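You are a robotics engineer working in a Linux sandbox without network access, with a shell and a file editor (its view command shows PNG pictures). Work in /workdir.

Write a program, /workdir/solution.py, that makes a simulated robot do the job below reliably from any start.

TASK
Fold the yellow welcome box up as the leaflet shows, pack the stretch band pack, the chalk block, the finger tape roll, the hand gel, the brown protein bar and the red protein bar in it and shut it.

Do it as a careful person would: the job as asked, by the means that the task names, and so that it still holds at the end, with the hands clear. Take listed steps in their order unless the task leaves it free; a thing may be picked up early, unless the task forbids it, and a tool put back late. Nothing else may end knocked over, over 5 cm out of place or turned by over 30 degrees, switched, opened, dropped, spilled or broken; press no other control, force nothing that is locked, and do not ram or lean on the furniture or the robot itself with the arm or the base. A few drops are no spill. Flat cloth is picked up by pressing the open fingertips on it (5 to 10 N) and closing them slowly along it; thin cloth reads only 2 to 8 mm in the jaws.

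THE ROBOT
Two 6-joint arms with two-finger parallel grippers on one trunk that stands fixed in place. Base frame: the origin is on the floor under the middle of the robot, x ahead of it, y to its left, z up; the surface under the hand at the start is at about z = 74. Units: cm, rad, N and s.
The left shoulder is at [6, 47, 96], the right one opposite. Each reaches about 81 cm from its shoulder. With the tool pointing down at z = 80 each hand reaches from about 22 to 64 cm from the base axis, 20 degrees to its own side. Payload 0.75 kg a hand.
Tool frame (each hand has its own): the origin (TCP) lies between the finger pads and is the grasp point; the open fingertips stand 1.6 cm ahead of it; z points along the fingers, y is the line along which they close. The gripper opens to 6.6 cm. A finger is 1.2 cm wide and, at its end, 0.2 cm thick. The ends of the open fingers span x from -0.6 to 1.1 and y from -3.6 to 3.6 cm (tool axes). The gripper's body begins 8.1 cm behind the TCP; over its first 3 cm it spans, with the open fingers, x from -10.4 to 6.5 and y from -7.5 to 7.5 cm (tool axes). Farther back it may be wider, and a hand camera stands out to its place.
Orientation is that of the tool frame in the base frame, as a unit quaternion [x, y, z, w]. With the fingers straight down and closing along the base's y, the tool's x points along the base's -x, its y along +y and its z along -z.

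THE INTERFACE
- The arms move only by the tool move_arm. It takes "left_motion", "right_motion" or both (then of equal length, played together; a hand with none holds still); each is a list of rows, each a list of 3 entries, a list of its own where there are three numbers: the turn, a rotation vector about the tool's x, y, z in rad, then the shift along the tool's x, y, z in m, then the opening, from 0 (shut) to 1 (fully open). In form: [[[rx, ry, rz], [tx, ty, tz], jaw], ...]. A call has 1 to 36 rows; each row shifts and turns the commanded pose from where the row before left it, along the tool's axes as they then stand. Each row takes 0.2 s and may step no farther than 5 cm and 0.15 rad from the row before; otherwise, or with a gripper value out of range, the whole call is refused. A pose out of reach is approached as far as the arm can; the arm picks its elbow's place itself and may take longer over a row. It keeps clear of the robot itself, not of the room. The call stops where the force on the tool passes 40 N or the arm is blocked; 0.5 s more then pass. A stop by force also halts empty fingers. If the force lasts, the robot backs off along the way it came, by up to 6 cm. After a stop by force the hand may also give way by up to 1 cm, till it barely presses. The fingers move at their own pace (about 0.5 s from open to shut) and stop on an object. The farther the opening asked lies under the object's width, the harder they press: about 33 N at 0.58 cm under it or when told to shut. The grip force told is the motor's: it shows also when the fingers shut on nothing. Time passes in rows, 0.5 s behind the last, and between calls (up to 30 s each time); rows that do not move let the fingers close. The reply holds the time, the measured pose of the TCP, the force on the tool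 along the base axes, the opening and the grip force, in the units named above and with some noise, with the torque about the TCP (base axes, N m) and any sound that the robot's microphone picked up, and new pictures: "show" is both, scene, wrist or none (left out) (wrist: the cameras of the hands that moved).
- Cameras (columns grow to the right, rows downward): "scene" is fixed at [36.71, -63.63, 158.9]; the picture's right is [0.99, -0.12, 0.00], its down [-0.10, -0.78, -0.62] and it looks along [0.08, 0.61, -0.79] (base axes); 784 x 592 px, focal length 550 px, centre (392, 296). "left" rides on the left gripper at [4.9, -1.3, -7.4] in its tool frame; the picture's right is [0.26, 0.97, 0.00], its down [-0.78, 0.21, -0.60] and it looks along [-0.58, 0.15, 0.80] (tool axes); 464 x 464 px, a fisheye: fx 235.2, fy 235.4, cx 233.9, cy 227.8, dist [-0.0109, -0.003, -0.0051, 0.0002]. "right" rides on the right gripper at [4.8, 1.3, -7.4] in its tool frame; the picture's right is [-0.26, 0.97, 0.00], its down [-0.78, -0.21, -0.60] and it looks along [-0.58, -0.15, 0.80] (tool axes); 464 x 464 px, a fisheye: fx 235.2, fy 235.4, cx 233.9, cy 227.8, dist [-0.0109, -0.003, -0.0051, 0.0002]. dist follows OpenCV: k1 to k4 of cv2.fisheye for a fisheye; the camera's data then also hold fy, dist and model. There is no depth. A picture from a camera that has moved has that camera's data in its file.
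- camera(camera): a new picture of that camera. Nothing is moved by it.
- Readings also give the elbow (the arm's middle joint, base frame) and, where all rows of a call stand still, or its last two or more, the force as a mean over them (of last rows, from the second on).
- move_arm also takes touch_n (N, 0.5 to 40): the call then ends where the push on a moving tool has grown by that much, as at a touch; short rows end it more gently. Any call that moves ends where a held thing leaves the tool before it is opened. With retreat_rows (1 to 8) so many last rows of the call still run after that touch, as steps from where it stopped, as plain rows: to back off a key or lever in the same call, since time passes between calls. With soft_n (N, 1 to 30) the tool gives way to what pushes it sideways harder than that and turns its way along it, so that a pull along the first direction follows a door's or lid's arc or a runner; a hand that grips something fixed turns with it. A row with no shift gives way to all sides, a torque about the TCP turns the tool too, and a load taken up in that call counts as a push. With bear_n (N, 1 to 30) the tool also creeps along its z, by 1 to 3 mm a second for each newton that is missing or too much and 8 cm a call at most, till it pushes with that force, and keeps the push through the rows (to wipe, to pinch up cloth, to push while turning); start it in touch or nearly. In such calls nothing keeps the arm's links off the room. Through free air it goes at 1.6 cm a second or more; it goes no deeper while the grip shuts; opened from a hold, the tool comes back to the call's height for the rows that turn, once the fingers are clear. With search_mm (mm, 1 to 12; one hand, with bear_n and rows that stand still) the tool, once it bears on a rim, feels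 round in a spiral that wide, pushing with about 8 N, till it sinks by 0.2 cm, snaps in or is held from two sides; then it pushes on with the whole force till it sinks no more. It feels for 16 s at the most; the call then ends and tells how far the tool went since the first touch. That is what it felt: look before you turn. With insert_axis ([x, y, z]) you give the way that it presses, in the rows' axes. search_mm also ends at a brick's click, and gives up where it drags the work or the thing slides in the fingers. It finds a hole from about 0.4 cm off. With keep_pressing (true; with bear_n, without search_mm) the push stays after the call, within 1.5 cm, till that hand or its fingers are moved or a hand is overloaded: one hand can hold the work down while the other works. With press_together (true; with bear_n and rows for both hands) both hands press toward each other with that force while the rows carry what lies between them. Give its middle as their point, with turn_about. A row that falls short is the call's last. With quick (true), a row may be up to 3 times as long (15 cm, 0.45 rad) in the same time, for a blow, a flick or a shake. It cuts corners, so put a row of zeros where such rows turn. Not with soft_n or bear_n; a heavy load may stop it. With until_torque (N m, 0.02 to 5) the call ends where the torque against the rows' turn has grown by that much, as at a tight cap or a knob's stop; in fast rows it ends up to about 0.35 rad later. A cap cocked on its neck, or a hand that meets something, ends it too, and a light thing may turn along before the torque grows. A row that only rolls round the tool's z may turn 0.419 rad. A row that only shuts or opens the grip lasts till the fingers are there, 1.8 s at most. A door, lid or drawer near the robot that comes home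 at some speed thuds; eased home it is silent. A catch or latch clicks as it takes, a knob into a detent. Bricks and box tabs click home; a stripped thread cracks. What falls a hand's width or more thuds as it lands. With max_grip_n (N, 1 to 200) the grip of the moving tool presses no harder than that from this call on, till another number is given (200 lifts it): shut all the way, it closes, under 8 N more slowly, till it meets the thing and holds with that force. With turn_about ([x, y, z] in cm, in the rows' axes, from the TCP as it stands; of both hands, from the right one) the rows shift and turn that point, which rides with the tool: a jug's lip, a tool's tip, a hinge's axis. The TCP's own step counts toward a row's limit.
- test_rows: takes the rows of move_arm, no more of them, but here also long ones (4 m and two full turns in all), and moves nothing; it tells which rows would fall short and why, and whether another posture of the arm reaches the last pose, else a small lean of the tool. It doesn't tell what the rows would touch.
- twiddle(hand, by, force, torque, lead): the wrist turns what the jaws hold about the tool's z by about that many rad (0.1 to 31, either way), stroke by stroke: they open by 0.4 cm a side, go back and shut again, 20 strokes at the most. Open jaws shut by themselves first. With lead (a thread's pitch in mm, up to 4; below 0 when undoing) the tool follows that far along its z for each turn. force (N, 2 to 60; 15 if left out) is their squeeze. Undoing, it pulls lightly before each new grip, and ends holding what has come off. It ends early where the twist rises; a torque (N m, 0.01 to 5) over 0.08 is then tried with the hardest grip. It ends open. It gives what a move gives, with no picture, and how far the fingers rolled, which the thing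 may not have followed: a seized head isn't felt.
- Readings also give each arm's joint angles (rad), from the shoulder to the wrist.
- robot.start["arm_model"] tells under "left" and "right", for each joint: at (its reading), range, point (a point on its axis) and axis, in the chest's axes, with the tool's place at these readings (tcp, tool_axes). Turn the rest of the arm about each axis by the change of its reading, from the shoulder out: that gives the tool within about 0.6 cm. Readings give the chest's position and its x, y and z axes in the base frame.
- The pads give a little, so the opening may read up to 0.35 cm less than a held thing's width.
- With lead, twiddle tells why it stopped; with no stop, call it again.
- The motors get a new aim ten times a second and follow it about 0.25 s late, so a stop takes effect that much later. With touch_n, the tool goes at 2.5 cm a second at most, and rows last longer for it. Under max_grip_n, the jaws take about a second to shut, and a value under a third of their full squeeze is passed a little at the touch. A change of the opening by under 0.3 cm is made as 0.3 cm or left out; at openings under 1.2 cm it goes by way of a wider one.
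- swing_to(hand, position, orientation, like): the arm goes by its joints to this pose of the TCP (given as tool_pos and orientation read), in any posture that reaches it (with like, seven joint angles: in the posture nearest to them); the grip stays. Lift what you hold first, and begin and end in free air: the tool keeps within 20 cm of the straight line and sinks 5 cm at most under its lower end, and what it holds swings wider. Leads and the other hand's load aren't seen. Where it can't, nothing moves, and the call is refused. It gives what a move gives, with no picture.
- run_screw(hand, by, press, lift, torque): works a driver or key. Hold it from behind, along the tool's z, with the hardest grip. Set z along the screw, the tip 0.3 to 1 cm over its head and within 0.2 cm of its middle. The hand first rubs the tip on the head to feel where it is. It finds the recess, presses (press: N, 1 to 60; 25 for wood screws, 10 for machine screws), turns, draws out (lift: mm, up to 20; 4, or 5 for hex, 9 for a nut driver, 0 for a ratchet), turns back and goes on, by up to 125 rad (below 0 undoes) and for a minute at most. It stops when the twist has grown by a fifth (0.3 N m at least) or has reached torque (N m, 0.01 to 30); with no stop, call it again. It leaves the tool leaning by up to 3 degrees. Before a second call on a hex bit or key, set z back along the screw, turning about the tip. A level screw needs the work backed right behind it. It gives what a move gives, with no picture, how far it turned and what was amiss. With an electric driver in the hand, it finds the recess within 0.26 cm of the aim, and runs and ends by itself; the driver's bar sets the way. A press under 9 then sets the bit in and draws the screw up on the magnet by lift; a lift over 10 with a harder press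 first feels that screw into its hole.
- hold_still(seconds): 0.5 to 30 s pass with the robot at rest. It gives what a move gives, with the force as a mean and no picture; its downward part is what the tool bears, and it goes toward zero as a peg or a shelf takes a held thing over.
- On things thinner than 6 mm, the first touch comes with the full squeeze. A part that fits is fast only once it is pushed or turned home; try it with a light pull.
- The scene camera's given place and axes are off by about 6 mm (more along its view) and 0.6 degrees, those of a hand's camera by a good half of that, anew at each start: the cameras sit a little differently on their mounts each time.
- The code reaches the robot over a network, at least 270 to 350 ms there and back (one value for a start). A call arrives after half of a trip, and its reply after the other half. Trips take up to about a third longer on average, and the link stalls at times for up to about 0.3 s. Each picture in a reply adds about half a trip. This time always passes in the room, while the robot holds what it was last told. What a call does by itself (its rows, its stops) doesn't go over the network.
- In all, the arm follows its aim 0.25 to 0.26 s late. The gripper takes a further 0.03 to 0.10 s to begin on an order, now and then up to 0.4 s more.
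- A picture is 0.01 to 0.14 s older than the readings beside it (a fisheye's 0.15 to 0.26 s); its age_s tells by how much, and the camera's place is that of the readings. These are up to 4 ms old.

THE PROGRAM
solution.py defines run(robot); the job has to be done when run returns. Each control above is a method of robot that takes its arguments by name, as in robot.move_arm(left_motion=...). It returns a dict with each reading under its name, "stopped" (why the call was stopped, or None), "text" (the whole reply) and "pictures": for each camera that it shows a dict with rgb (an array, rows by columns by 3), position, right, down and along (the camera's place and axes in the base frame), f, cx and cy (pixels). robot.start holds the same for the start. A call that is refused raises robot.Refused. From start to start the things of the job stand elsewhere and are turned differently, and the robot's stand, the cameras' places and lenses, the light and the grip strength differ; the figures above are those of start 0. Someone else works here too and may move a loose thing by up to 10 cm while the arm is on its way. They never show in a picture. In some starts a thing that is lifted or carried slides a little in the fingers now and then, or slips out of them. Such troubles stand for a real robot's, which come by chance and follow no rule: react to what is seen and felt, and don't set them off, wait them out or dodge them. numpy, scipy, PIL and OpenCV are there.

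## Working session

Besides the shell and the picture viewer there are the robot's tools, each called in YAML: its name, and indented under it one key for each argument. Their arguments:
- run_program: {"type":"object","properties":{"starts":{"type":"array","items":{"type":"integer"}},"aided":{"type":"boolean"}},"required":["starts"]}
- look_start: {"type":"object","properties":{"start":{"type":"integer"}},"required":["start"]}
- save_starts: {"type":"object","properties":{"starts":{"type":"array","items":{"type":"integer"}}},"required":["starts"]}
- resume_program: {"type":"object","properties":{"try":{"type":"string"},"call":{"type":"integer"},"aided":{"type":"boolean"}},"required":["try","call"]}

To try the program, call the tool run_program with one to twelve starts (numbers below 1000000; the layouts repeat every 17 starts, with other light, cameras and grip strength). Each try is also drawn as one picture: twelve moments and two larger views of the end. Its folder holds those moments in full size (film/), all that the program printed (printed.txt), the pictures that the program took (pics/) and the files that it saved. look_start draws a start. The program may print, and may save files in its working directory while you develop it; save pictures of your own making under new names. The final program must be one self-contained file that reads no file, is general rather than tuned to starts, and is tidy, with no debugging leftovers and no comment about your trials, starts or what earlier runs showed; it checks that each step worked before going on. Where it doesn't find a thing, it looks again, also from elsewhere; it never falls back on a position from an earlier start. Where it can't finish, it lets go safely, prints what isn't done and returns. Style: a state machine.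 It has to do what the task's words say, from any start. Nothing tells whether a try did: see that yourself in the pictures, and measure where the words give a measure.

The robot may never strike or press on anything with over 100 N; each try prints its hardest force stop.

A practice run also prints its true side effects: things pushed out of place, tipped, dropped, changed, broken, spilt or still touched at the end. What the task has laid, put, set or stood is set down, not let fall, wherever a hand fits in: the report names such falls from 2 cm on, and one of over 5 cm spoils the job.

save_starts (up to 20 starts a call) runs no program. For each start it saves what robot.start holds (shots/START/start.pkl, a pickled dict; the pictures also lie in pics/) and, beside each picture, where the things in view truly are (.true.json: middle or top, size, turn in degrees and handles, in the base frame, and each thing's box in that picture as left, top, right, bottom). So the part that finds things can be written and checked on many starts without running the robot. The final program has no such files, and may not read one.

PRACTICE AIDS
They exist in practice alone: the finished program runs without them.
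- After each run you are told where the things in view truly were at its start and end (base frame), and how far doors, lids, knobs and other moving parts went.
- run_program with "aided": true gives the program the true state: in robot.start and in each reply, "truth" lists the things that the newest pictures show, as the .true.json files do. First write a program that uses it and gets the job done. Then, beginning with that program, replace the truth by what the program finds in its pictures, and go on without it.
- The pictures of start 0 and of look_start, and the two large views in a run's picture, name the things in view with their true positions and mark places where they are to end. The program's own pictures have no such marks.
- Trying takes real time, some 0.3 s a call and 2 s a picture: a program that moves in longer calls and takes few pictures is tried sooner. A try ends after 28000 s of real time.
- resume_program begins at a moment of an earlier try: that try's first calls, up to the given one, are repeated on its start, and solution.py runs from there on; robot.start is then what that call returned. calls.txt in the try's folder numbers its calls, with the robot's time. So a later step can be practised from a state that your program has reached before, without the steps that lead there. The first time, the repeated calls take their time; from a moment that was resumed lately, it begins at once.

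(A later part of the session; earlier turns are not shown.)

View /workdir/v/sheet0.png

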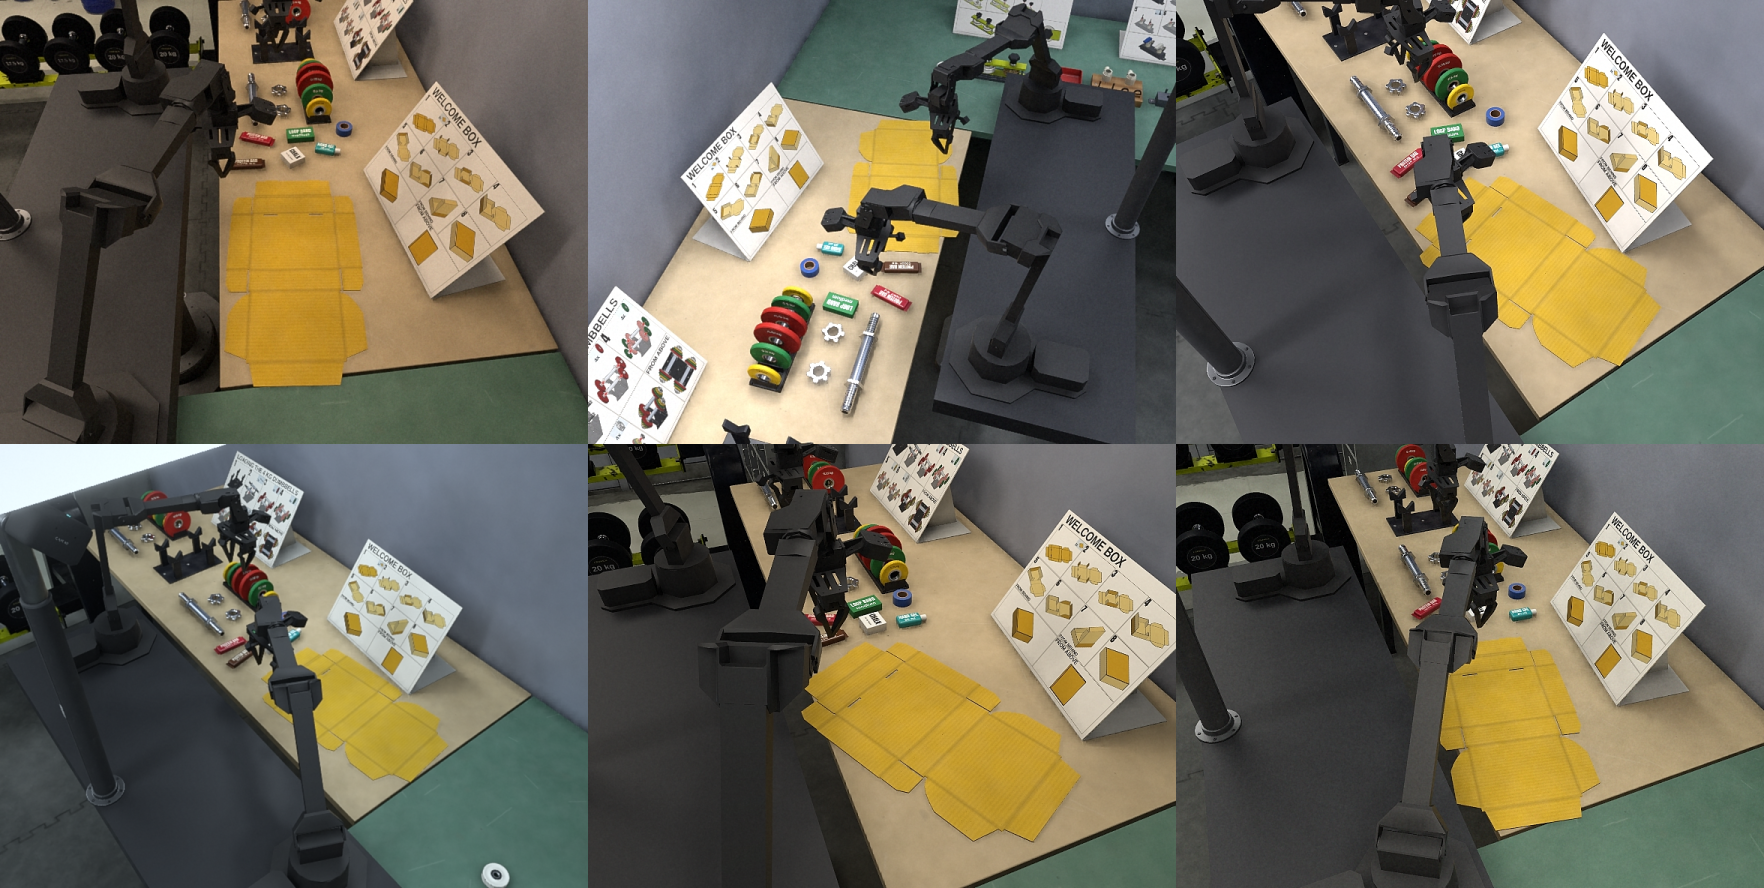

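View /workdir/v/sheet1.png

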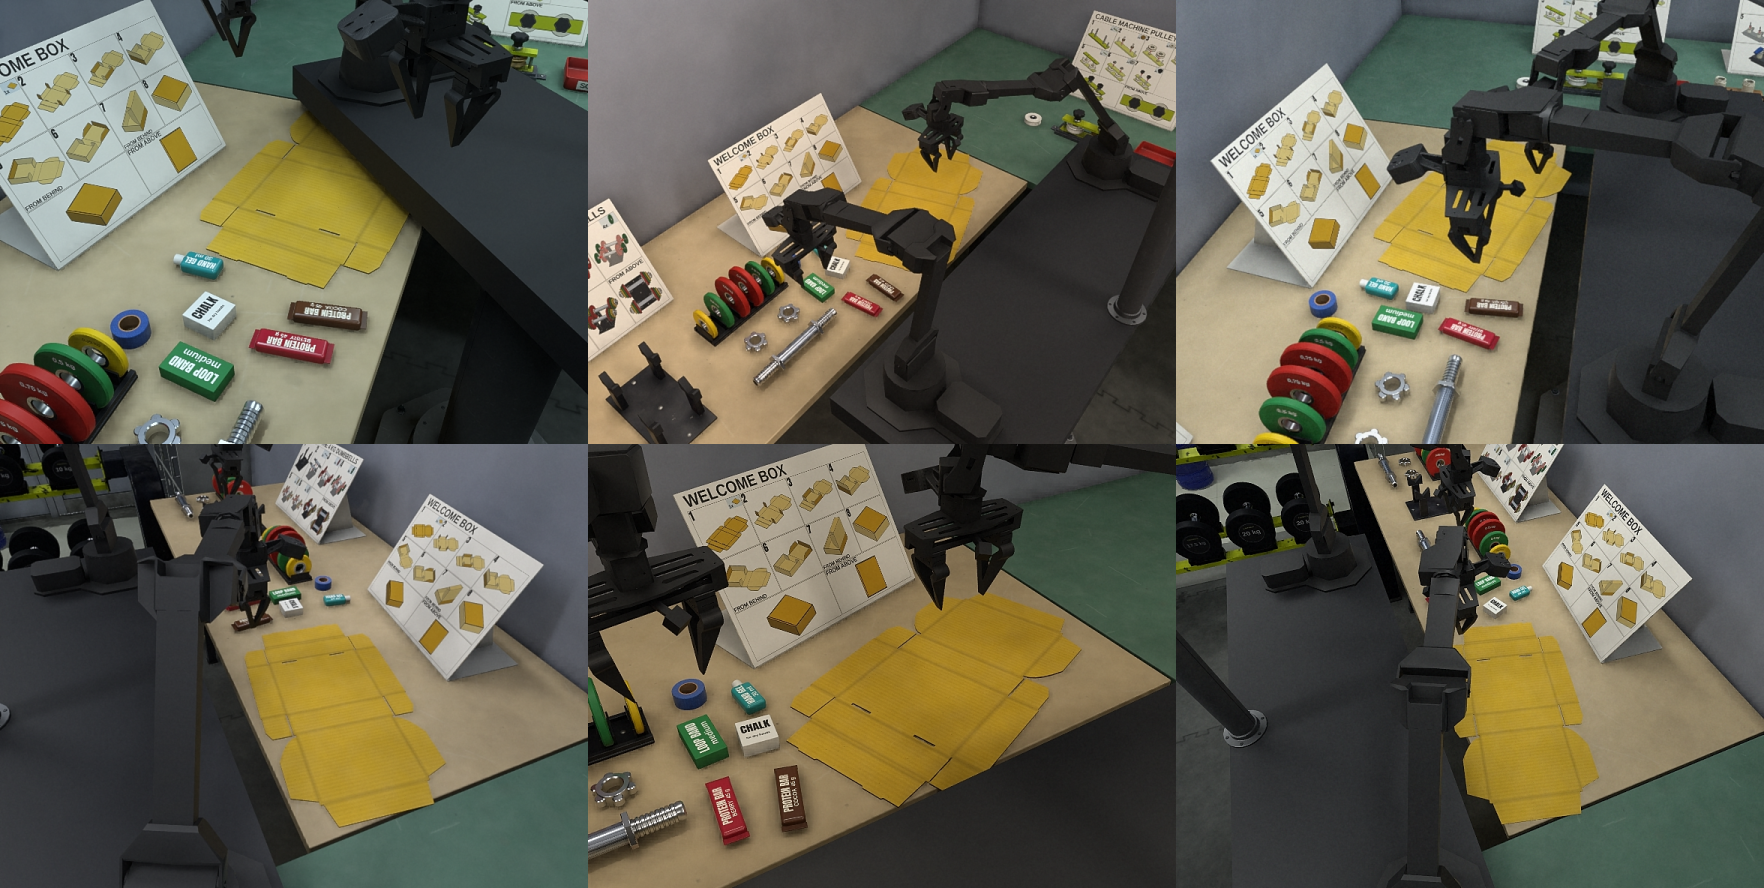

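```bash
cd /workdir; python3 -c "
import json
seen={}
for i in range(17):
    for c in ['scene','right','left']:
        d=json.load(open('shots/%d/pics/000_%s.true.json'%(i,c)))
        for t in d['things']:
            if t['name'] not in seen:
                seen[t['name']]=1
                print(i,c,t)
"; python3 -m pip list 2>/dev/null; which gcc g++ ffmpeg; python3 -c "import mujoco"; python3 -c "import matplotlib"
```

```text
0 scene {'name': 'yellow welcome box', 'centre': [43.5, -4.7, 74.1], 'size': [21.3, 17.3, 0.3], 'yaw': 175.0, 'tilt': 0, 'foot_top_z': [74.0, 74.3], 'box': [332, 283, 453, 361]}
0 scene {'name': 'stretch band pack', 'centre': [49.8, 33.3, 75.0], 'size': [8.2, 4.6, 2.1], 'yaw': 0.0, 'tilt': 0, 'foot_top_z': [74.0, 76.1], 'box': [381, 169, 420, 192]}
0 scene {'name': 'yellow welcome box inside', 'top': [43.4, -4.9, 74.3], 'size': [18.6, 13.6], 'yaw': 175.0}
0 scene {'name': 'chalk block', 'centre': [46.4, 23.7, 75.1], 'size': [5.2, 5.2, 2.3], 'yaw': -64.0, 'tilt': 0, 'foot_top_z': [74.0, 76.3], 'box': [374, 196, 407, 225]}
0 scene {'name': 'finger tape roll', 'centre': [63.5, 34.5, 75.2], 'size': [4.9, 4.9, 2.4], 'yaw': -74.0, 'tilt': 0, 'foot_top_z': [74.0, 76.4], 'box': [447, 161, 470, 183]}
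0 scene {'name': 'hand gel', 'centre': [57.1, 26.1, 75.0], 'size': [7.4, 3.4, 2.0], 'yaw': -20.0, 'tilt': 0, 'foot_top_z': [74.0, 76.0], 'box': [420, 190, 454, 208]}
0 scene {'name': 'brown protein bar', 'centre': [32.9, 22.7, 74.9], 'size': [10.8, 3.2, 1.8], 'yaw': -3.0, 'tilt': 0, 'foot_top_z': [74.0, 75.8], 'box': [308, 211, 354, 227]}
0 scene {'name': 'red protein bar', 'centre': [36.6, 33.2, 74.9], 'size': [10.8, 3.2, 1.8], 'yaw': -24.0, 'tilt': 0, 'foot_top_z': [74.0, 75.8], 'box': [318, 175, 367, 196]}
0 scene {'name': 'yellow welcome box right side', 'centre': [30.1, -3.5, 74.1], 'moves': 'turns', 'axis': [0.1, 1.0, 0.0], 'pivot': [32.9, -3.7, 74.1], 'now': 0.0, 'shut_open': [90.0, 0.0], 'box': [302, 286, 337, 360]}
0 scene {'name': 'yellow welcome box right front ear', 'centre': [31.2, 7.7, 74.1], 'handles': [[31.8, 10.0, 74.1]], 'moves': 'turns', 'axis': [1.0, -0.1, 0.0], 'pivot': [30.8, 4.8, 74.1], 'now': -0.0, 'shut_open': [90.0, 0.0], 'box': [310, 263, 336, 286]}
0 scene {'name': 'yellow welcome box right back ear', 'centre': [29.1, -14.7, 74.1], 'handles': [[29.3, -17.0, 74.1]], 'moves': 'turns', 'axis': [-1.0, 0.1, 0.0], 'pivot': [29.3, -11.7, 74.1], 'now': 0.0, 'shut_open': [90.0, 0.0], 'box': [301, 359, 331, 390]}
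0 scene {'name': 'yellow welcome box front wall', 'centre': [44.6, 6.6, 74.1], 'moves': 'turns', 'axis': [1.0, -0.1, 0.0], 'pivot': [44.3, 3.9, 74.1], 'now': -0.0, 'shut_open': [90.0, 0.0], 'box': [336, 262, 446, 285]}
0 scene {'name': 'yellow welcome box wall top', 'centre': [44.8, 9.7, 74.1], 'moves': 'turns', 'axis': [1.0, -0.1, 0.0], 'pivot': [44.8, 9.4, 74.1], 'now': -0.0, 'shut_open': [90.0, 0.0], 'box': [339, 260, 442, 263]}
0 scene {'name': 'small yellow plate', 'centre': [56.5, 40.5, 78.6], 'size': [7.9, 7.9, 1.1], 'yaw': 0.0, 'tilt': 90, 'foot_top_z': [74.6, 82.5], 'box': [408, 131, 443, 157]}
0 scene {'name': 'medium green plate', 'centre': [56.5, 44.9, 79.6], 'size': [9.9, 9.9, 1.3], 'yaw': 0.0, 'tilt': 90, 'foot_top_z': [74.6, 84.5], 'box': [402, 111, 444, 145]}
0 scene {'name': 'yellow welcome box inner wall', 'centre': [45.1, 12.7, 74.1], 'handles': [[45.3, 14.6, 74.1]], 'moves': 'turns', 'axis': [1.0, -0.1, 0.0], 'pivot': [44.9, 10.0, 74.1], 'now': -0.0, 'shut_open': [90.0, 0.0], 'box': [339, 240, 441, 261]}
1 scene {'name': 'star collar', 'centre': [45.5, 46.0, 74.9], 'size': [5.8, 5.1, 1.8], 'yaw': -56.0, 'tilt': 0, 'foot_top_z': [74.0, 75.8], 'box': [312, 430, 342, 459]}
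1 scene {'name': 'dumbbell bar', 'centre': [36.5, 52.0, 76.1], 'size': [4.2, 4.8, 26.2], 'yaw': 89.0, 'tilt': 90, 'foot_top_z': [74.0, 78.2], 'box': [336, 417, 390, 552]}
1 scene {'name': 'large red plate', 'centre': [56.5, 49.3, 80.3], 'size': [11.5, 11.5, 1.4], 'yaw': 0.0, 'tilt': 90, 'foot_top_z': [74.6, 86.1], 'box': [230, 409, 293, 450]}
6 scene {'name': 'yellow welcome box left side', 'centre': [36.4, -37.7, 74.1], 'moves': 'turns', 'axis': [-0.76, -0.64, 0.0], 'pivot': [34.6, -35.6, 74.1], 'now': 0.0, 'shut_open': [90.0, 0.0], 'box': [283, 203, 378, 277]}
6 scene {'name': 'yellow welcome box left front ear', 'centre': [45.0, -30.5, 74.1], 'handles': [[46.1, -28.2, 74.1]], 'moves': 'turns', 'axis': [0.64, -0.76, 0.0], 'pivot': [42.8, -32.4, 74.1], 'now': -0.0, 'shut_open': [90.0, 0.0], 'box': [266, 265, 318, 303]}
6 scene {'name': 'box leaflet', 'centre': [59.5, -46.1, 87.3], 'size': [42.0, 19.3, 26.5], 'yaw': -146.0, 'tilt': 0, 'foot_top_z': [74.0, 100.5], 'box': [0, 0, 302, 362]}
6 scene {'name': 'yellow welcome box left back ear', 'centre': [27.8, -45.0, 74.1], 'handles': [[25.4, -45.6, 74.1]], 'moves': 'turns', 'axis': [-0.64, 0.76, 0.0], 'pivot': [30.1, -43.1, 74.1], 'now': 0.0, 'shut_open': [90.0, 0.0], 'box': [345, 186, 394, 212]}
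6 scene {'name': 'yellow welcome box back wall', 'centre': [19.0, -34.8, 74.1], 'moves': 'turns', 'axis': [-0.64, 0.76, 0.0], 'pivot': [21.2, -33.1, 74.1], 'now': -0.0, 'shut_open': [90.0, 0.0], 'box': [379, 193, 507, 245]}
8 scene {'name': 'yellow welcome box right lid wing', 'centre': [26.2, -19.5, 74.1], 'handles': [[24.1, -20.4, 74.1]], 'moves': 'turns', 'axis': [0.24, 0.97, 0.0], 'pivot': [28.3, -19.7, 74.1], 'now': 0.0, 'shut_open': [90.0, 0.0], 'box': [477, 220, 528, 264]}which: no gcc in (/usr/local/sbin:/usr/local/bin:/usr/sbin:/usr/bin:/sbin:/bin)
which: no g++ in (/usr/local/sbin:/usr/local/bin:/usr/sbin:/usr/bin:/sbin:/bin)
which: no ffmpeg in (/usr/local/sbin:/usr/local/bin:/usr/sbin:/usr/bin:/sbin:/bin)
Traceback (most recent call last):
  File "<string>", line 1, in <module>
    import matplotlib
ModuleNotFoundError: No module named 'matplotlib'
```

```bash
cd /workdir; python3 -c "import mujoco; print(mujoco.__version__)"; python3 -c "
import cv2, numpy as np
im=cv2.imread('shots/10/pics/000_scene.png')
c=im[0:310,100:450]
cv2.imwrite('v/leaf.png',cv2.resize(c,None,fx=4,fy=4,interpolation=cv2.INTER_CUBIC))
im=cv2.imread('shots/6/pics/000_scene.png')
c=im[0:370,0:310]
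cv2.imwrite('v/leaf6.png',cv2.resize(c,None,fx=3.5,fy=3.5,interpolation=cv2.INTER_CUBIC))
"
```

```text
3.10.0
```

View /workdir/v/leaf.png

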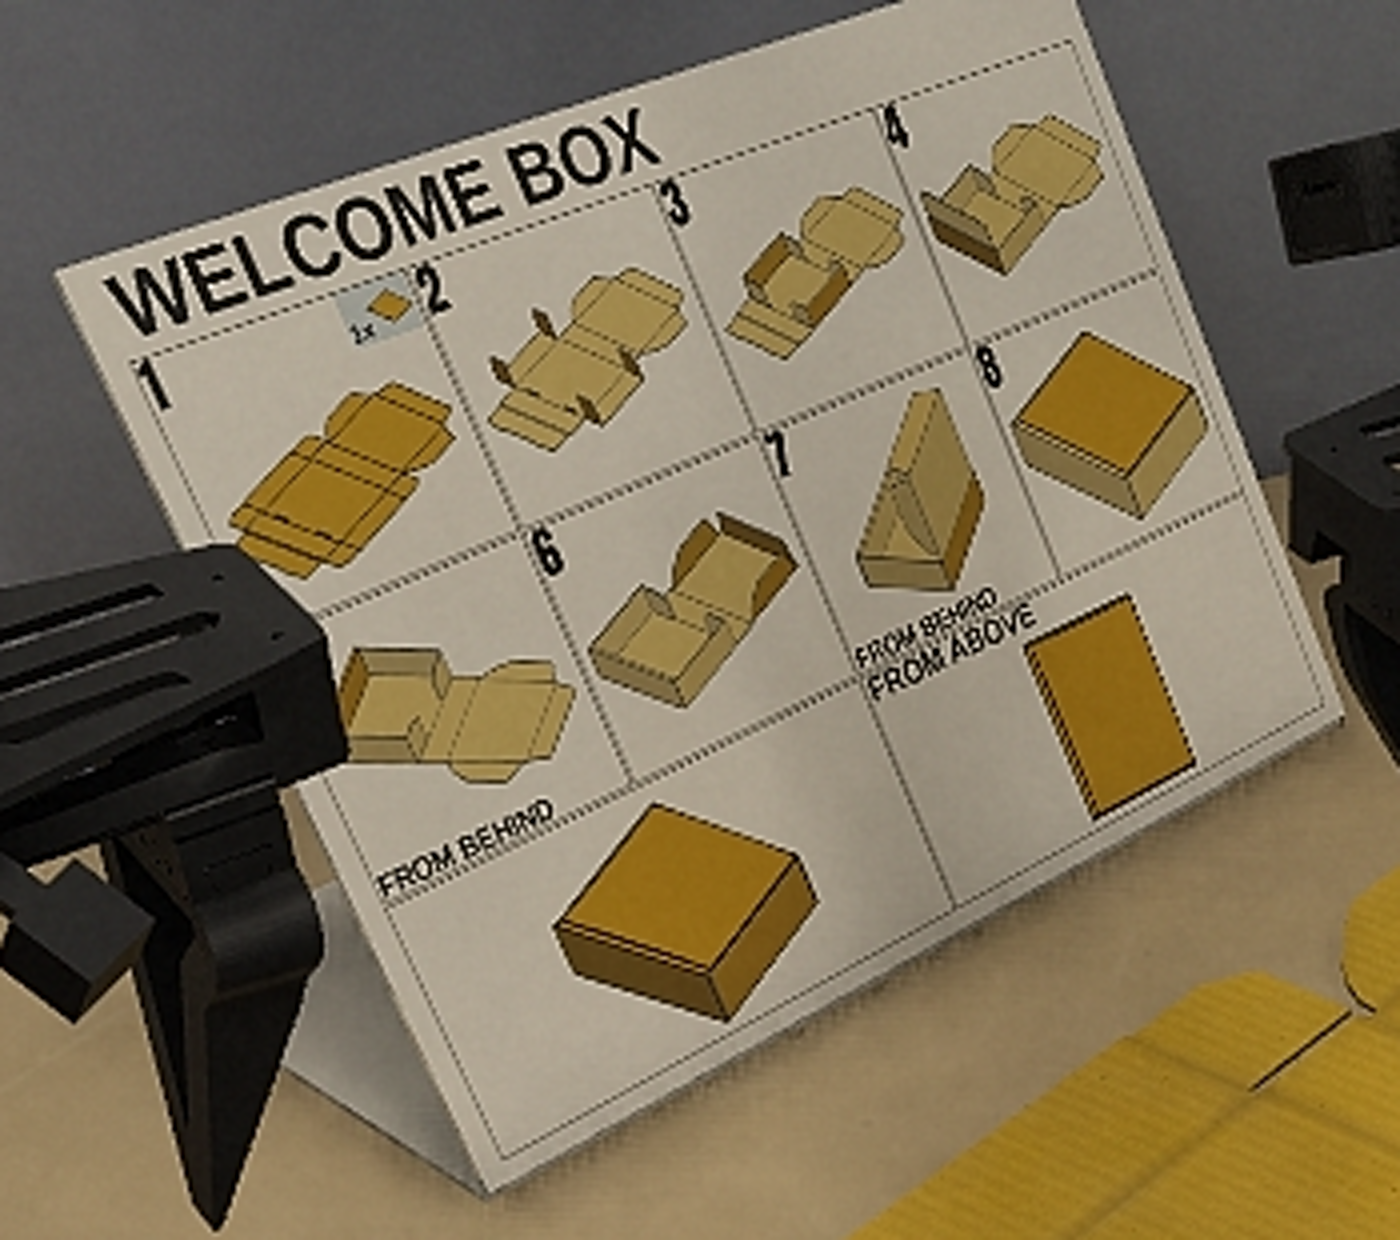

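```bash
cd /workdir; cat > tl.py <<'EOF'
import numpy as np, cv2, json, pickle
def load(i): return pickle.load(open('shots/%d/start.pkl'%i,'rb'))
def truth(i,c='scene'):
    return {t['name']:t for t in json.load(open('shots/%d/pics/000_%s.true.json'%(i,c)))['things']}
def project(cam,P):
    P=np.asarray(P,float)
    d=P-np.asarray(cam['position'])
    x=d@np.asarray(cam['right']); y=d@np.asarray(cam['down']); z=d@np.asarray(cam['along'])
    if cam.get('model')=='fisheye':
        r=np.hypot(x,y); th=np.arctan2(r,z); k=cam['dist']
        td=th*(1+k[0]*th**2+k[1]*th**4+k[2]*th**6+k[3]*th**8)
        s=td/np.maximum(r,1e-9)
        return np.stack([cam['cx']+cam['f']*x*s,cam['cy']+cam['fy']*y*s],-1)
    return np.stack([cam['cx']+cam['f']*x/z,cam['cy']+cam['f']*y/z],-1)
def rect(cam,o,ex,ey,xr,yr,s,z=74.3):
    xs=np.arange(xr[0],xr[1],1/s); ys=np.arange(yr[1],yr[0],-1/s)
    X,Y=np.meshgrid(xs,ys)
    P=np.stack([o[0]+X*ex[0]+Y*ey[0],o[1]+X*ex[1]+Y*ey[1],np.full_like(X,z)],-1)
    uv=project(cam,P).astype(np.float32)
    return cv2.remap(cam['rgb'],uv[...,0],uv[...,1],cv2.INTER_CUBIC)
def save(n,rgb): cv2.imwrite(n,rgb[...,::-1])
EOF
python3 -c "
from tl import *
ims=[]
for i in [10,0]:
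    s=load(i); t=truth(i)['yellow welcome box']
    a=np.radians(t['yaw']+180)
    ex=[np.cos(a),np.sin(a)]; ey=[-np.sin(a),np.cos(a)]
    im=rect(s['pictures']['scene'],t['centre'],ex,ey,(-19,19),(-40,23),20).copy()
    for x in range(-15,16,5):
        cv2.line(im,(int((x+19)*20),0),(int((x+19)*20),15),(255,0,0),1); cv2.putText(im,str(x),(int((x+19)*20)-8,30),0,0.45,(255,0,0))
    for y in range(-35,21,5):
        cv2.line(im,(0,int((23-y)*20)),(15,int((23-y)*20)),(255,0,0),1); cv2.putText(im,str(y),(18,int((23-y)*20)+4),0,0.45,(255,0,0))
    ims.append(im)
save('v/r.png',np.hstack(ims))
"
```

```text
(no output)
```

View /workdir/v/r.png

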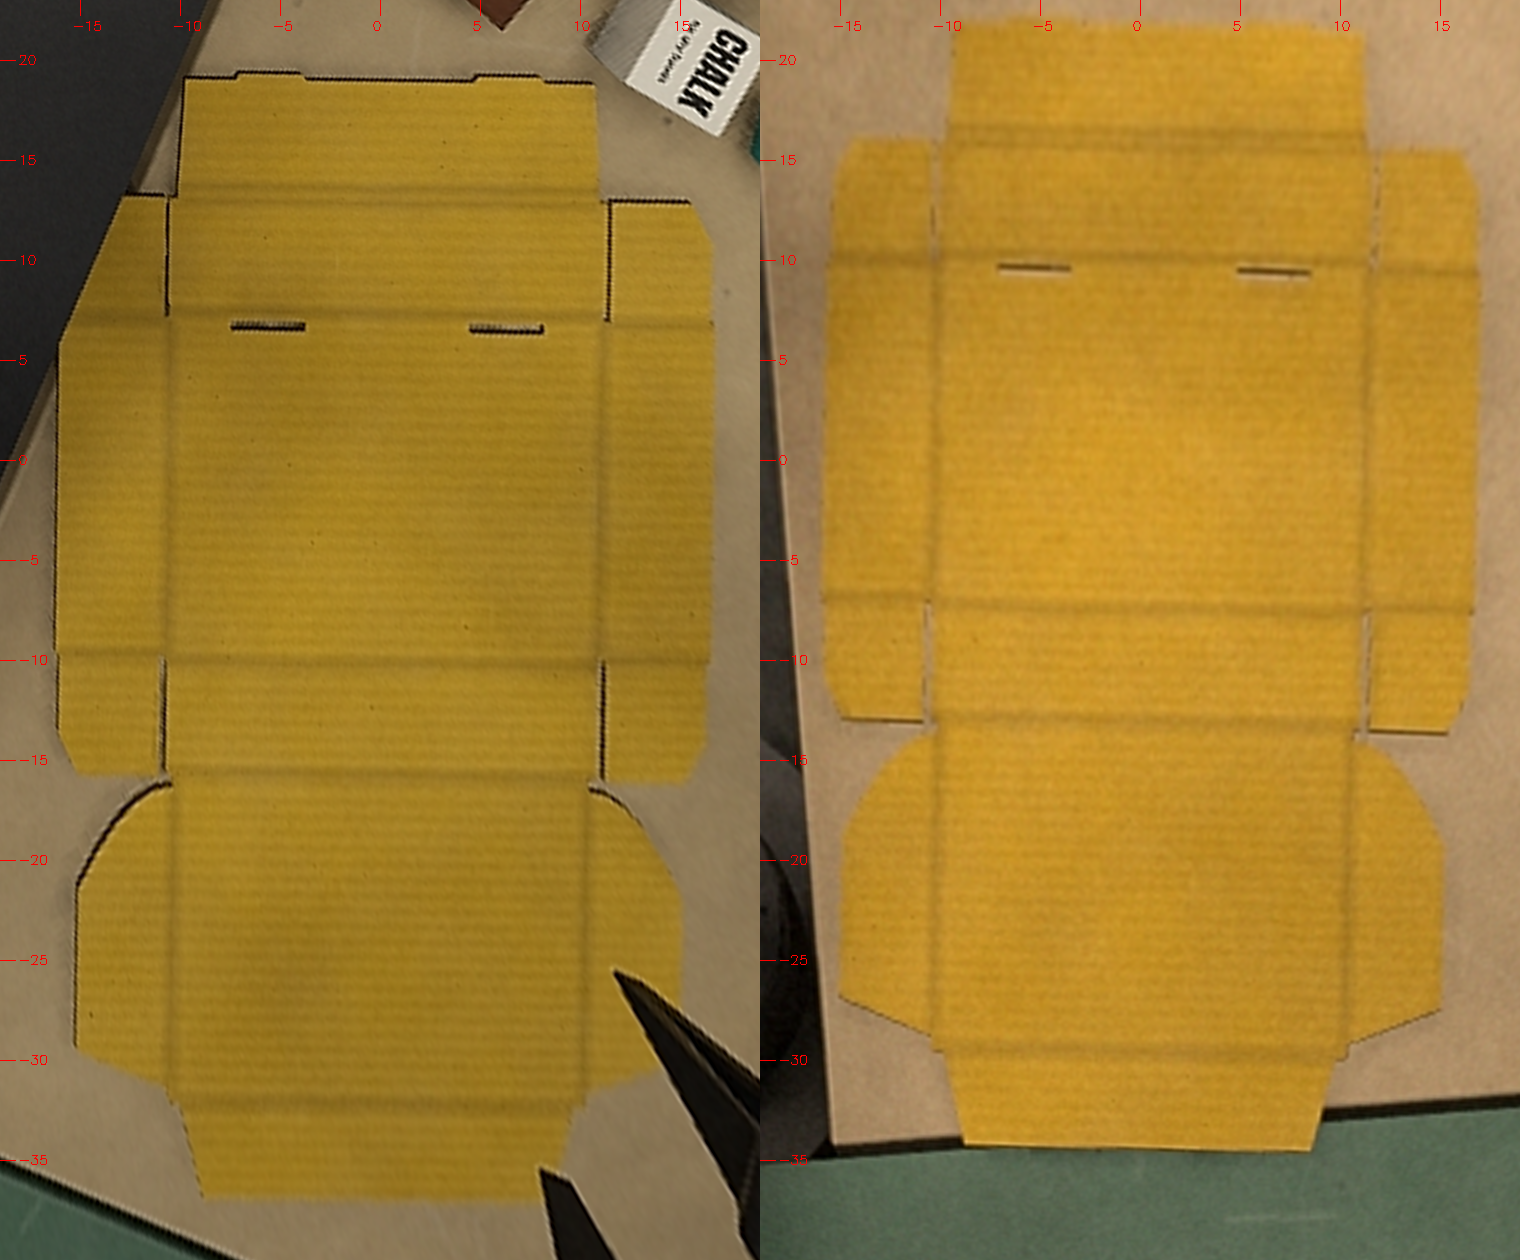

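```bash
cd /workdir; mkdir -p dev; cat > dev/base0.py <<'EOF'
import numpy as np, cv2, pickle, time
from scipy.spatial.transform import Rotation as Rot
np.set_printoptions(precision=2, suppress=True, linewidth=200)
def unit(v):
    v=np.asarray(v,float); return v/np.linalg.norm(v)
def frame(z,y):
    z=unit(z); y=np.asarray(y,float); y=unit(y-z*(y@z)); return np.stack([np.cross(y,z),y,z],1)
def rv(R): return Rot.from_matrix(R).as_rotvec()
def rm(v): return Rot.from_rotvec(v).as_matrix()
class Rig:
    def __init__(s,robot):
        s.r=robot; s.last=robot.start; s.cmd={}; s.jaw={}; s.log=[]
        for h in ('left','right'):
            s.cmd[h]=s.meas(h); s.jaw[h]=min(1,s.last[h+'_opening']/6.6)
    def meas(s,h):
        return Rot.from_quat(s.last[h+'_orientation']).as_matrix(), np.array(s.last[h+'_tool_pos'],float)
    def rows(s,h,way,step,turn):
        R,p=s.cmd[h]; j=s.jaw[h]; out=[]
        for (R1,p1,j1) in way:
            R1=R if R1 is None else R1; p1=p if p1 is None else np.asarray(p1,float); j1=j if j1 is None else j1
            w=rv(R.T@R1); n=max(1,int(np.ceil(max(np.linalg.norm(p1-p)/step,np.linalg.norm(w)/turn))))
            d=(p1-p)/n
            for k in range(n):
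                out.append([list(map(float,w/n)),list(map(float,R.T@d/100)),float(j+(j1-j)*(k+1)/n)])
                R=R@rm(w/n)
            R,p,j=R1,p1,j1
        return out,(R,p),j
    def go(s,h,way,step=3.0,turn=0.12,still=0,say=True,**kw):
        rows,end,j=s.rows(h,way,step,turn)
        rows+= [[[0,0,0],[0,0,0],j]]*still
        while rows:
            part,rows=rows[:36],rows[36:]
            k=dict(kw)
            if rows: k.pop('show',None)
            s.last=s.r.move_arm(**{h+'_motion':part},**k)
            if s.last['stopped']: break
        s.cmd[h]=end; s.jaw[h]=j
        s.log.append(s.last)
        if say: s.say(h)
        return s.last
    def say(s,h):
        R,p=s.meas(h); Rc,pc=s.cmd[h]
        print('t%.1f'%s.last['time_s'],h[0],'cmd',pc,'d',p-pc,'rot',np.degrees(rv(R@Rc.T)),'F',s.last[h+'_wrist_force'],'op',s.last[h+'_opening'],s.last['stopped'] or '', s.last.get('sound',''))
    def dump(s):
        pickle.dump([s.r.start]+s.log,open('log.pkl','wb'))
EOF
cat > dev/e1.py <<'EOF'
def run(robot):
    g=Rig(robot)
    h='right'
    for i in range(3):
        g.go(h,[(None,None,None)],still=2)
    print(g.last['text']); print(list(g.last.keys()))
    R=frame([0,0,-1],[0,1,0])
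    g.go(h,[(R,[40,-20,95],1)],still=2,show='both')
    print(g.last['text'])
    g.go(h,[(None,None,None)],still=2)
    g.go(h,[(R,[40,-20,85],0)],still=2,show='both')
    g.go(h,[(R,[42,-20,85],0)],still=2)
    g.go(h,[(R,[40,-20,85],0)],still=2)
    g.go(h,[(R,[40,-20,80],0)],still=2)
    for z in np.arange(79,73.4,-0.5):
        g.go(h,[(R,[40,-20,z],0)],still=2)
    g.go(h,[(None,None,None)],still=2,show='both')
    for y in np.arange(-19,-15.9,1):
        g.go(h,[(R,[40,y,z],0)],still=2)
    g.go(h,[(R,[40,y,80],0)],still=2,show='both')
    g.go(h,[(R,[40,y,72],0)],step=0.5,touch_n=5)
    print(g.last['text'])
    g.go(h,[(None,None,None)],still=2)
    g.go(h,[(None,g.cmd[h][1]+[0,0,5],None)],still=2)
    print(g.r.test_rows(right_motion=[[[0,0,0],[-0.3,0,0],1]])['text'])
    print(g.last.get('truth'))
    g.dump()
EOF
cat dev/base0.py dev/e1.py > solution.py
```

```text
(no output)
```

run_program:
  starts: [0]
  aided: true

```text
start 0: the program ran to its end; ended at 51 s after 31 calls; force stops 0; side effects: none; picture: runs/002_start0/film.png
truly, at the start (base frame, cm): yellow welcome box middle [43.5, -4.7, 74.1], turned 175.0 degrees; stretch band pack middle [49.8, 33.3, 75.0], turned 0.0 degrees; yellow welcome box inside top [43.4, -4.9, 74.3], turned 175.0 degrees; chalk block middle [46.4, 23.7, 75.1], turned -64.0 degrees; finger tape roll middle [63.5, 34.5, 75.2], turned -74.0 degrees; hand gel middle [57.1, 26.1, 75.0], turned -20.0 degrees; brown protein bar middle [32.9, 22.7, 74.9], turned -3.0 degrees; red protein bar middle [36.6, 33.2, 74.9], turned -24.0 degrees; yellow welcome box right side middle [30.1, -3.5, 74.1], turned to 0.0 degrees (shut 90.0, open 0.0); yellow welcome box right front ear middle [31.2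, 7.7, 74.1], turned to -0.0 degrees (shut 90.0, open 0.0); yellow welcome box right back ear middle [29.1, -14.7, 74.1], turned to 0.0 degrees (shut 90.0, open 0.0); yellow welcome box front wall middle [44.6, 6.6, 74.1], turned to -0.0 degrees (shut 90.0, open 0.0); yellow welcome box wall top middle [44.8, 9.7, 74.1], turned to -0.0 degrees (shut 90.0, open 0.0); small yellow plate middle [56.5, 40.5, 78.6], turned 0.0 degrees; medium green plate middle [56.5, 44.9, 79.6], turned 0.0 degrees; yellow welcome box inner wall middle [45.1, 12.7, 74.1], turned to -0.0 degrees (shut 90.0, open 0.0)
truly, at the end (base frame, cm): yellow welcome box middle [44.8, -1.6, 74.2], turned 173.0 degrees; stretch band pack middle [49.8, 33.3, 75.0], turned 0.0 degrees; yellow welcome box inside top [44.7, -1.8, 74.3], turned 173.0 degrees; chalk block middle [46.4, 23.7, 75.1], turned -64.0 degrees; finger tape roll middle [63.5, 34.5, 75.2], turned -74.0 degrees; hand gel middle [57.1, 26.1, 75.0], turned -20.0 degrees; brown protein bar middle [32.9, 22.7, 74.9], turned -3.0 degrees; red protein bar middle [36.6, 33.2, 74.9], turned -24.0 degrees; yellow welcome box back wall middle [43.3, -12.9, 74.2], turned to -0.0 degrees (shut 90.0, open 0.0); yellow welcome box lid middle [42.0, -23.8, 74.1], turned to 0.0 degrees (shut 90.0, open 0.0); yellow welcome box right back ear middle [30.1, -11.1, 74.2], turned to 0.0 degrees (shut 90.0, open 0.0); yellow welcome box right lid wing middle [29.7, -22.5, 74.2], turned to 0.4 degrees (shut 90.0, open 0.0); yellow welcome box left lid wing middle [54.2, -25.6, 74.2], turned to 0.2 degrees (shut 90.0, open 0.0); yellow welcome box left back ear middle [56.6, -14.4, 74.2], turned to -0.0 degrees (shut 90.0, open 0.0); yellow welcome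 box lid flap middle [40.7, -34.1, 74.2], turned to 0.6 degrees (shut 90.0, open 0.0); yellow welcome box right side middle [31.5, 0.1, 74.2], turned to 0.0 degrees (shut 90.0, open 0.0)
truly, parts that move: yellow welcome box right side turns from 90 (shut) to 0 (open) degrees: 0 at the start, 0 to 0 on the way, 0 at the end; yellow welcome box right front ear turns from 90 (shut) to 0 (open) degrees: -0 at the start, -0 to -0 on the way, -0 at the end; yellow welcome box right back ear turns from 90 (shut) to 0 (open) degrees: 0 at the start, 0 to 0 on the way, 0 at the end; yellow welcome box front wall turns from 90 (shut) to 0 (open) degrees: -0 at the start, -0 to -0 on the way, -0 at the end; yellow welcome box wall top turns from 90 (shut) to 0 (open) degrees: -0 at the start, -0 to -0 on the way, -0 at the end; yellow welcome box inner wall turns from 90 (shut) to 0 (open) degrees: -0 at the start, -0 to -0 on the way, -0 at the end; yellow welcome box back wall turns from 90 (shut) to 0 (open) degrees: -0 at the start, -0.1 to -0 on the way, -0 at the end; yellow welcome box lid turns from 90 (shut) to 0 (open) degrees: 0 at the start, 0 to 0.1 on the way, 0 at the end
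0.0, 'tilt': 0, 'foot_top_z': [74.0, 76.1]}, {'name': 'yellow welcome box inside', 'top': [44.7, -1.8, 74.3], 'size': [18.6, 13.6], 'yaw': 173.0}, {'name': 'chalk block', 'centre': [46.4, 23.7, 75.1], 'size': [5.2, 5.2, 2.3], 'yaw': -64.0, 'tilt': 0, 'foot_top_z': [74.0, 76.3]}, {'name': 'finger tape roll', 'centre': [63.5, 34.5, 75.2], 'size': [4.9, 4.9, 2.4], 'yaw': -74.0, 'tilt': 0, 'foot_top_z': [74.0, 76.4]}, {'name': 'hand gel', 'centre': [57.1, 26.1, 75.0], 'size': [7.4, 3.4, 2.0], 'yaw': -20.0, 'tilt': 0, 'foot_top_z': [74.0, 76.0]}, {'name': 'brown protein bar', 'centre': [32.9, 22.7, 74.9], 'size': [10.8, 3.2, 1.8], 'yaw': -3.0, 'tilt': 0, 'foot_top_z': [74.0, 75.8]}, {'name': 'red protein bar', 'centre': [36.6, 33.2, 74.9], 'size': [10.8, 3.2, 1.8], 'yaw': -24.0, 'tilt': 0, 'foot_top_z': [74.0, 75.8]}, {'name': 'yellow welcome box back wall', 'centre': [43.3, -12.9, 74.2], 'moves': 'turns', 'axis': [-0.99, 0.13, 0.0], 'pivot': [43.7, -10.2, 74.2], 'now': -0.0, 'shut_open': [90.0, 0.0]}, {'name': 'yellow welcome box lid', 'centre': [42.0, -23.8, 74.1], 'moves': 'turns', 'axis': [-0.99, 0.13, 0.0], 'pivot': [43.0, -15.6, 74.1], 'now': 0.0, 'shut_open': [90.0, 0.0]}, {'name': 'yellow welcome box right back ear', 'centre': [30.1, -11.1, 74.2], 'handles': [[30.2, -13.4, 74.2]], 'moves': 'turns', 'axis': [-0.99, 0.13, 0.0], 'pivot': [30.4, -8.2, 74.2], 'now': 0.0, 'shut_open': [90.0, 0.0]}, {'name': 'yellow welcome box right lid wing', 'centre': [29.7, -22.5, 74.2], 'handles': [[27.8, -23.6, 74.2]], 'moves': 'turns', 'axis': [0.13, 0.99, 0.0], 'pivot': [31.8, -22.5, 74.1], 'now': 0.4, 'shut_open': [90.0, 0.0]}, {'name': 'yellow welcome box left lid wing', 'centre': [54.2, -25.6, 74.2], 'handles': [[55.7, -27.2, 74.2]], 'moves': 'turns', 'axis': [-0.13, -0.99, 0.0],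 'pivot': [52.1, -25.0, 74.1], 'now': 0.2, 'shut_open': [90.0, 0.0]}, {'name': 'yellow welcome box left back ear', 'centre': [56.6, -14.4, 74.2], 'handles': [[55.3, -16.6, 74.2]], 'moves': 'turns', 'axis': [-0.99, 0.13, 0.0], 'pivot': [57.1, -11.5, 74.2], 'now': -0.0, 'shut_open': [90.0, 0.0]}, {'name': 'yellow welcome box lid flap', 'centre': [40.7, -34.1, 74.2], 'handles': [[40.5, -35.7, 74.2]], 'moves': 'turns', 'axis': [-0.99, 0.13, 0.0], 'pivot': [40.9, -31.8, 74.1], 'now': 0.6, 'shut_open': [90.0, 0.0]}, {'name': 'yellow welcome box right side', 'centre': [31.5, 0.1, 74.2], 'moves': 'turns', 'axis': [0.13, 0.99, 0.0], 'pivot': [34.2, -0.3, 74.2], 'now': 0.0, 'shut_open': [90.0, 0.0]}]
```

```bash
cd /workdir; ls runs/002_start0 runs/002_start0/pics runs/002_start0/film; cut -c1-260 runs/002_start0/printed.txt; head -20 runs/002_start0/calls.txt
```

```text
runs/002_start0:
calls.txt
film
film.png
log.pkl
pics
printed.txt
solution.py

runs/002_start0/film:
00_0s.png
01_7s.png
02_11s.png
03_18s.png
04_24s.png
05_29s.png
06_29s.png
07_35s.png
08_42s.png
09_43s.png
10_49s.png
11_51s.png

runs/002_start0/pics:
000_left.json
000_left.png
000_right.json
000_right.png
000_scene.json
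000_scene.png
004_right.json
004_right.png
004_scene.json
004_scene.png
006_right.json
006_right.png
006_scene.json
006_scene.png
025_right.json
025_right.png
025_scene.json
025_scene.png
031_right.json
031_right.png
031_scene.json
031_scene.png
t1.3 r cmd [28.63  1.49 97.4 ] d [ 0.01  0.01 -0.01] rot [0. 0. 0.] F [2.3, 4.6, 1.0] op 6.6  
t2.8 r cmd [28.63  1.49 97.4 ] d [ 0.    0.   -0.02] rot [-0.   -0.   -0.11] F [2.0, 3.8, 2.0] op 6.6  
t4.2 r cmd [28.63  1.49 97.4 ] d [ 0.    0.   -0.02] rot [-0.   -0.   -0.11] F [0.6, 4.5, 1.5] op 6.6  
time_s: 4.2
left_tool_pos: [43.63, 34.68, 105.07]
left_orientation: [0.001, 1.0, 0.003, -0.01]
left_wrist_force: [-0.2, -0.5, 0.7]
left_mean force: [0.45, -0.1, 0.23]
left_torque: [0.09, 0.04, 0.02]
left_opening: 6.6
left_gripper_force: 0.0
left_joint angles: [0.318, 0.14, 0.0, 1.426, 0.0, 1.6, 0.314]
left_elbow: [15.61, 43.89, 124.9]
right_tool_pos: [28.63, 1.49, 97.38]
right_orientation: [-0.003, 1.0, -0.011, -0.005]
right_wrist_force: [0.6, 4.5, 1.5]
right_mean force: [1.98, 4.02, 1.51]
right_torque: [-0.04, 0.01, -0.02]
right_opening: 6.6
right_gripper_force: 0.0
right_joint angles: [1.134, 0.712, 0.0, 0.775, 0.002, 1.681, 1.126]
right_elbow: [16.19, -25.19, 114.81]
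right joints allow a turn about the tool's z of: [1.92, -4.189]
chest position: [-0.01, -0.0, 95.99]
chest axes: [[1.0, 0.0, 0.0], [0.0, 1.0, 0.0], [0.0, 0.0, 1.0]]
['stopped', 'text', 'time_s', 'left_tool_pos', 'left_orientation', 'left_wrist_force', 'left_mean force', 'left_torque', 'left_opening', 'left_gripper_force', 'left_joint angles', 'left_elbow', 'right_tool_pos', 'right_orientation', 'right_wrist_force', 'right
t7.3 r cmd [ 40. -20.  95.] d [ 0.11  0.2  -0.35] rot [ 0.23  0.8  -0.23] F [7.0, 5.1, 0.3] op 6.6  
time_s: 7.3
left_tool_pos: [43.63, 34.67, 105.07]
left_orientation: [0.001, 1.0, 0.003, -0.01]
left_wrist_force: [1.4, -0.9, 1.3]
left_mean force: [0.68, -0.26, 0.55]
left_torque: [0.05, 0.07, 0.03]
left_opening: 6.6
left_gripper_force: 0.2
left_joint angles: [0.318, 0.14, 0.0, 1.426, 0.0, 1.599, 0.314]
left_elbow: [15.61, 43.89, 124.9]
right_tool_pos: [40.11, -19.8, 94.65]
right_orientation: [0.002, 1.0, 0.002, -0.007]
right_wrist_force: [7.0, 5.1, 0.3]
right_mean force: [6.5, 5.74, 0.37]
right_torque: [-0.1, 0.02, -0.02]
right_opening: 6.6
right_gripper_force: 0.0
right_joint angles: [0.668, 0.314, 0.0, 1.529, 0.012, 1.309, 0.667]
right_elbow: [17.7, -37.81, 122.71]
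right joints allow a turn about the tool's z of: [2.269, -3.665]
chest position: [-0.01, -0.0, 95.99]
chest axes: [[1.0, 0.0, 0.0], [0.0, 1.0, 0.0], [0.0, 0.0, 1.0]]
t9.2 r cmd [ 40. -20.  95.] d [ 0.1   0.19 -0.34] rot [ 0.23  0.8  -0.23] F [6.6, 5.4, 0.2] op 6.6  
t11.3 r cmd [ 40. -20.  85.] d [0.19 0.32 0.63] rot [ 1.26 -0.46 -0.34] F [1.6, 1.2, 2.7] op 0.0  
t13.1 r cmd [ 42. -20.  85.] d [-0.32  0.14  0.07] rot [ 0.69  0.34 -0.34] F [-6.1, -4.6, 0.4] op 0.0  
t14.6 r cmd [ 40. -20.  85.] d [ 0.09  0.01 -0.4 ] rot [ 0.34  0.69 -0.23] F [6.5, 4.6, -2.0] op 0.0  
t16.3 r cmd [ 40. -20.  80.] d [0.26 0.19 0.61] rot [ 1.15 -0.34 -0.34] F [1.1, 0.0, 1.6] op 0.0  
t17.8 r cmd [ 40. -20.  79.] d [0.23 0.19 0.66] rot [ 1.15 -0.46 -0.34] F [1.2, 1.2, 2.5] op 0.0  
t19.2 r cmd [ 40.  -20.   78.5] d [0.24 0.19 0.67] rot [ 1.15 -0.34 -0.34] F [1.9, 0.3, 1.6] op 0.0  
t20.7 r cmd [ 40. -20.  78.] d [0.2  0.16 0.54] rot [ 1.03 -0.23 -0.34] F [0.5, -0.4, 2.2] op 0.0  
t22.1 r cmd [ 40.  -20.   77.5] d [0.2  0.18 0.6 ] rot [ 1.03 -0.23 -0.34] F [1.0, -0.4, 2.4] op 0.0  
t23.6 r cmd [ 40. -20.  77.] d [0.24 0.22 0.62] rot [ 1.26 -0.46 -0.34] F [0.6, 0.5, 2.4] op 0.0  
t25.1 r cmd [ 40.  -20.   76.5] d [0.2  0.21 0.47] rot [ 1.15 -0.23 -0.34] F [0.8, -0.1, 0.5] op 0.0  
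t26.6 r cmd [ 40. -20.  76.] d [0.19 0.22 0.56] rot [ 1.15 -0.34 -0.34] F [0.1, 0.5, 1.9] op 0.0  
t28.0 r cmd [ 40.  -20.   75.5] d [0.22 0.24 0.56] rot [ 1.15 -0.34 -0.34] F [-0.1, -0.5, 2.4] op 0.0  
t29.5 r cmd [ 40. -20.  75.] d [0.2  0.25 0.9 ] rot [ 1.15 -0.34 -0.34] F [-1.0, -2.1, 9.7] op 0.0  
t30.9 r cmd [ 40.  -20.   74.5] d [0.21 0.26 1.38] rot [ 1.26 -0.46 -0.34] F [-5.7, -5.3, 17.7] op 0.0  
t32.4 r cmd [ 40. -20.  74.] d [0.26 0.31 1.85] rot [ 1.26 -0.46 -0.34] F [-7.9, -7.8, 26.0] op 0.0  
t33.9 r cmd [ 40.  -20.   73.5] d [0.4  0.4  2.34] rot [ 1.49 -0.8  -0.34] F [-10.1, -10.6, 31.8] op 0.0  
t35.4 r cmd [ 40.  -20.   73.5] d [0.4  0.41 2.34] rot [ 1.6  -0.8  -0.34] F [-8.6, -8.9, 32.5] op 0.0  
t37.2 r cmd [ 40.  -19.   73.5] d [ 0.81 -0.08  2.34] rot [ 1.49 -1.03 -0.8 ] F [-11.6, -12.1, 30.1] op 0.0  
t38.7 r cmd [ 40.  -18.   73.5] d [ 1.17 -0.4   2.37] rot [ 1.6  -1.37 -1.03] F [-9.1, -14.3, 29.6] op 0.0  
t40.1 r cmd [ 40.  -17.   73.5] d [ 1.5  -0.56  2.36] rot [ 1.6  -1.37 -1.49] F [-8.4, -14.2, 28.5] op 0.0  
t41.6 r cmd [ 40.  -16.   73.5] d [ 1.73 -0.68  2.38] rot [ 1.6  -1.6  -1.72] F [-6.5, -13.2, 26.8] op 0.0  
t43.5 r cmd [ 40. -16.  80.] d [-0.54 -0.23 -0.77] rot [-0.46  1.26  0.11] F [-0.4, -0.6, -4.0] op 0.0  
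t47.0 r cmd [ 40. -16.  72.] d [0.03 0.33 3.93] rot [0.8 0.  0. ] F [0.6, 0.7, 1.3] op 0.0 stopped in row 12 (right hand): the force on the tool changed by as much as was asked; the commanded pose now lies on the row's line, as far along as the tool got 
time_s: 47.0
left_tool_pos: [43.64, 34.7, 105.06]
left_orientation: [0.001, 1.0, 0.003, -0.01]
left_wrist_force: [0.6, 0.5, -0.2]
left_torque: [0.0, 0.03, -0.01]
left_opening: 6.6
left_gripper_force: 0.0
left_joint angles: [0.316, 0.138, 0.0, 1.428, 0.0, 1.599, 0.314]
left_elbow: [15.5, 43.9, 124.92]
right_tool_pos: [40.03, -15.67, 75.93]
right_orientation: [0.0, 1.0, 0.007, 0.0]
right_wrist_force: [0.6, 0.7, 1.3]
right_torque: [0.04, -0.14, -0.02]
right_opening: 0.0
right_gripper_force: 25.8
right_joint angles: [0.74, 0.677, 0.0, 1.611, 0.014, 0.843, 0.73]
right_elbow: [23.29, -31.22, 115.6]
right joints allow a turn about the tool's z of: [2.269, -3.665]
chest position: [-0.01, -0.0, 95.99]
chest axes: [[1.0, 0.0, 0.0], [0.0, 1.0, 0.0], [0.0, 0.0, 1.0]]
stopped in row 12 (right hand): the force on the tool changed by as much as was asked; the commanded pose now lies on the row's line, as far along as the tool got
t48.6 r cmd [ 40. -16.  72.] d [-0.01  0.31  3.94] rot [ 0.8   0.11 -0.11] F [0.6, 1.8, -0.3] op 0.0  
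t50.2 r cmd [ 40. -16.  77.] d [-0.48 -0.17  2.97] rot [-0.46  1.26  0.  ] F [-0.5, 0.3, -3.3] op 0.0  
right hand would fall short: row 1 (row 1: joint 2 at its end (1 is at the shoulder); short by 12.3 cm and 0.0 rad; no clear posture reaches the last pose from here)
[{'name': 'yellow welcome box', 'centre': [44.8, -1.6, 74.2], 'size': [21.3, 17.3, 0.3], 'yaw': 173.0, 'tilt': 0, 'foot_top_z': [74.0, 74.3]}, {'name': 'stretch band pack', 'centre': [49.8, 33.3, 75.0], 'size': [8.2, 4.6, 2.1], 'yaw': 0.0, 'tilt': 0, 'foot_top
1 1.3 s move_arm
2 2.8 s move_arm
3 4.2 s move_arm
4 7.3 s move_arm
5 9.2 s move_arm
6 11.3 s move_arm
7 13.1 s move_arm
8 14.6 s move_arm
9 16.3 s move_arm
10 17.8 s move_arm
11 19.2 s move_arm
12 20.7 s move_arm
13 22.1 s move_arm
14 23.6 s move_arm
15 25.1 s move_arm
16 26.6 s move_arm
17 28.0 s move_arm
18 29.5 s move_arm
19 30.9 s move_arm
20 32.4 s move_arm
```

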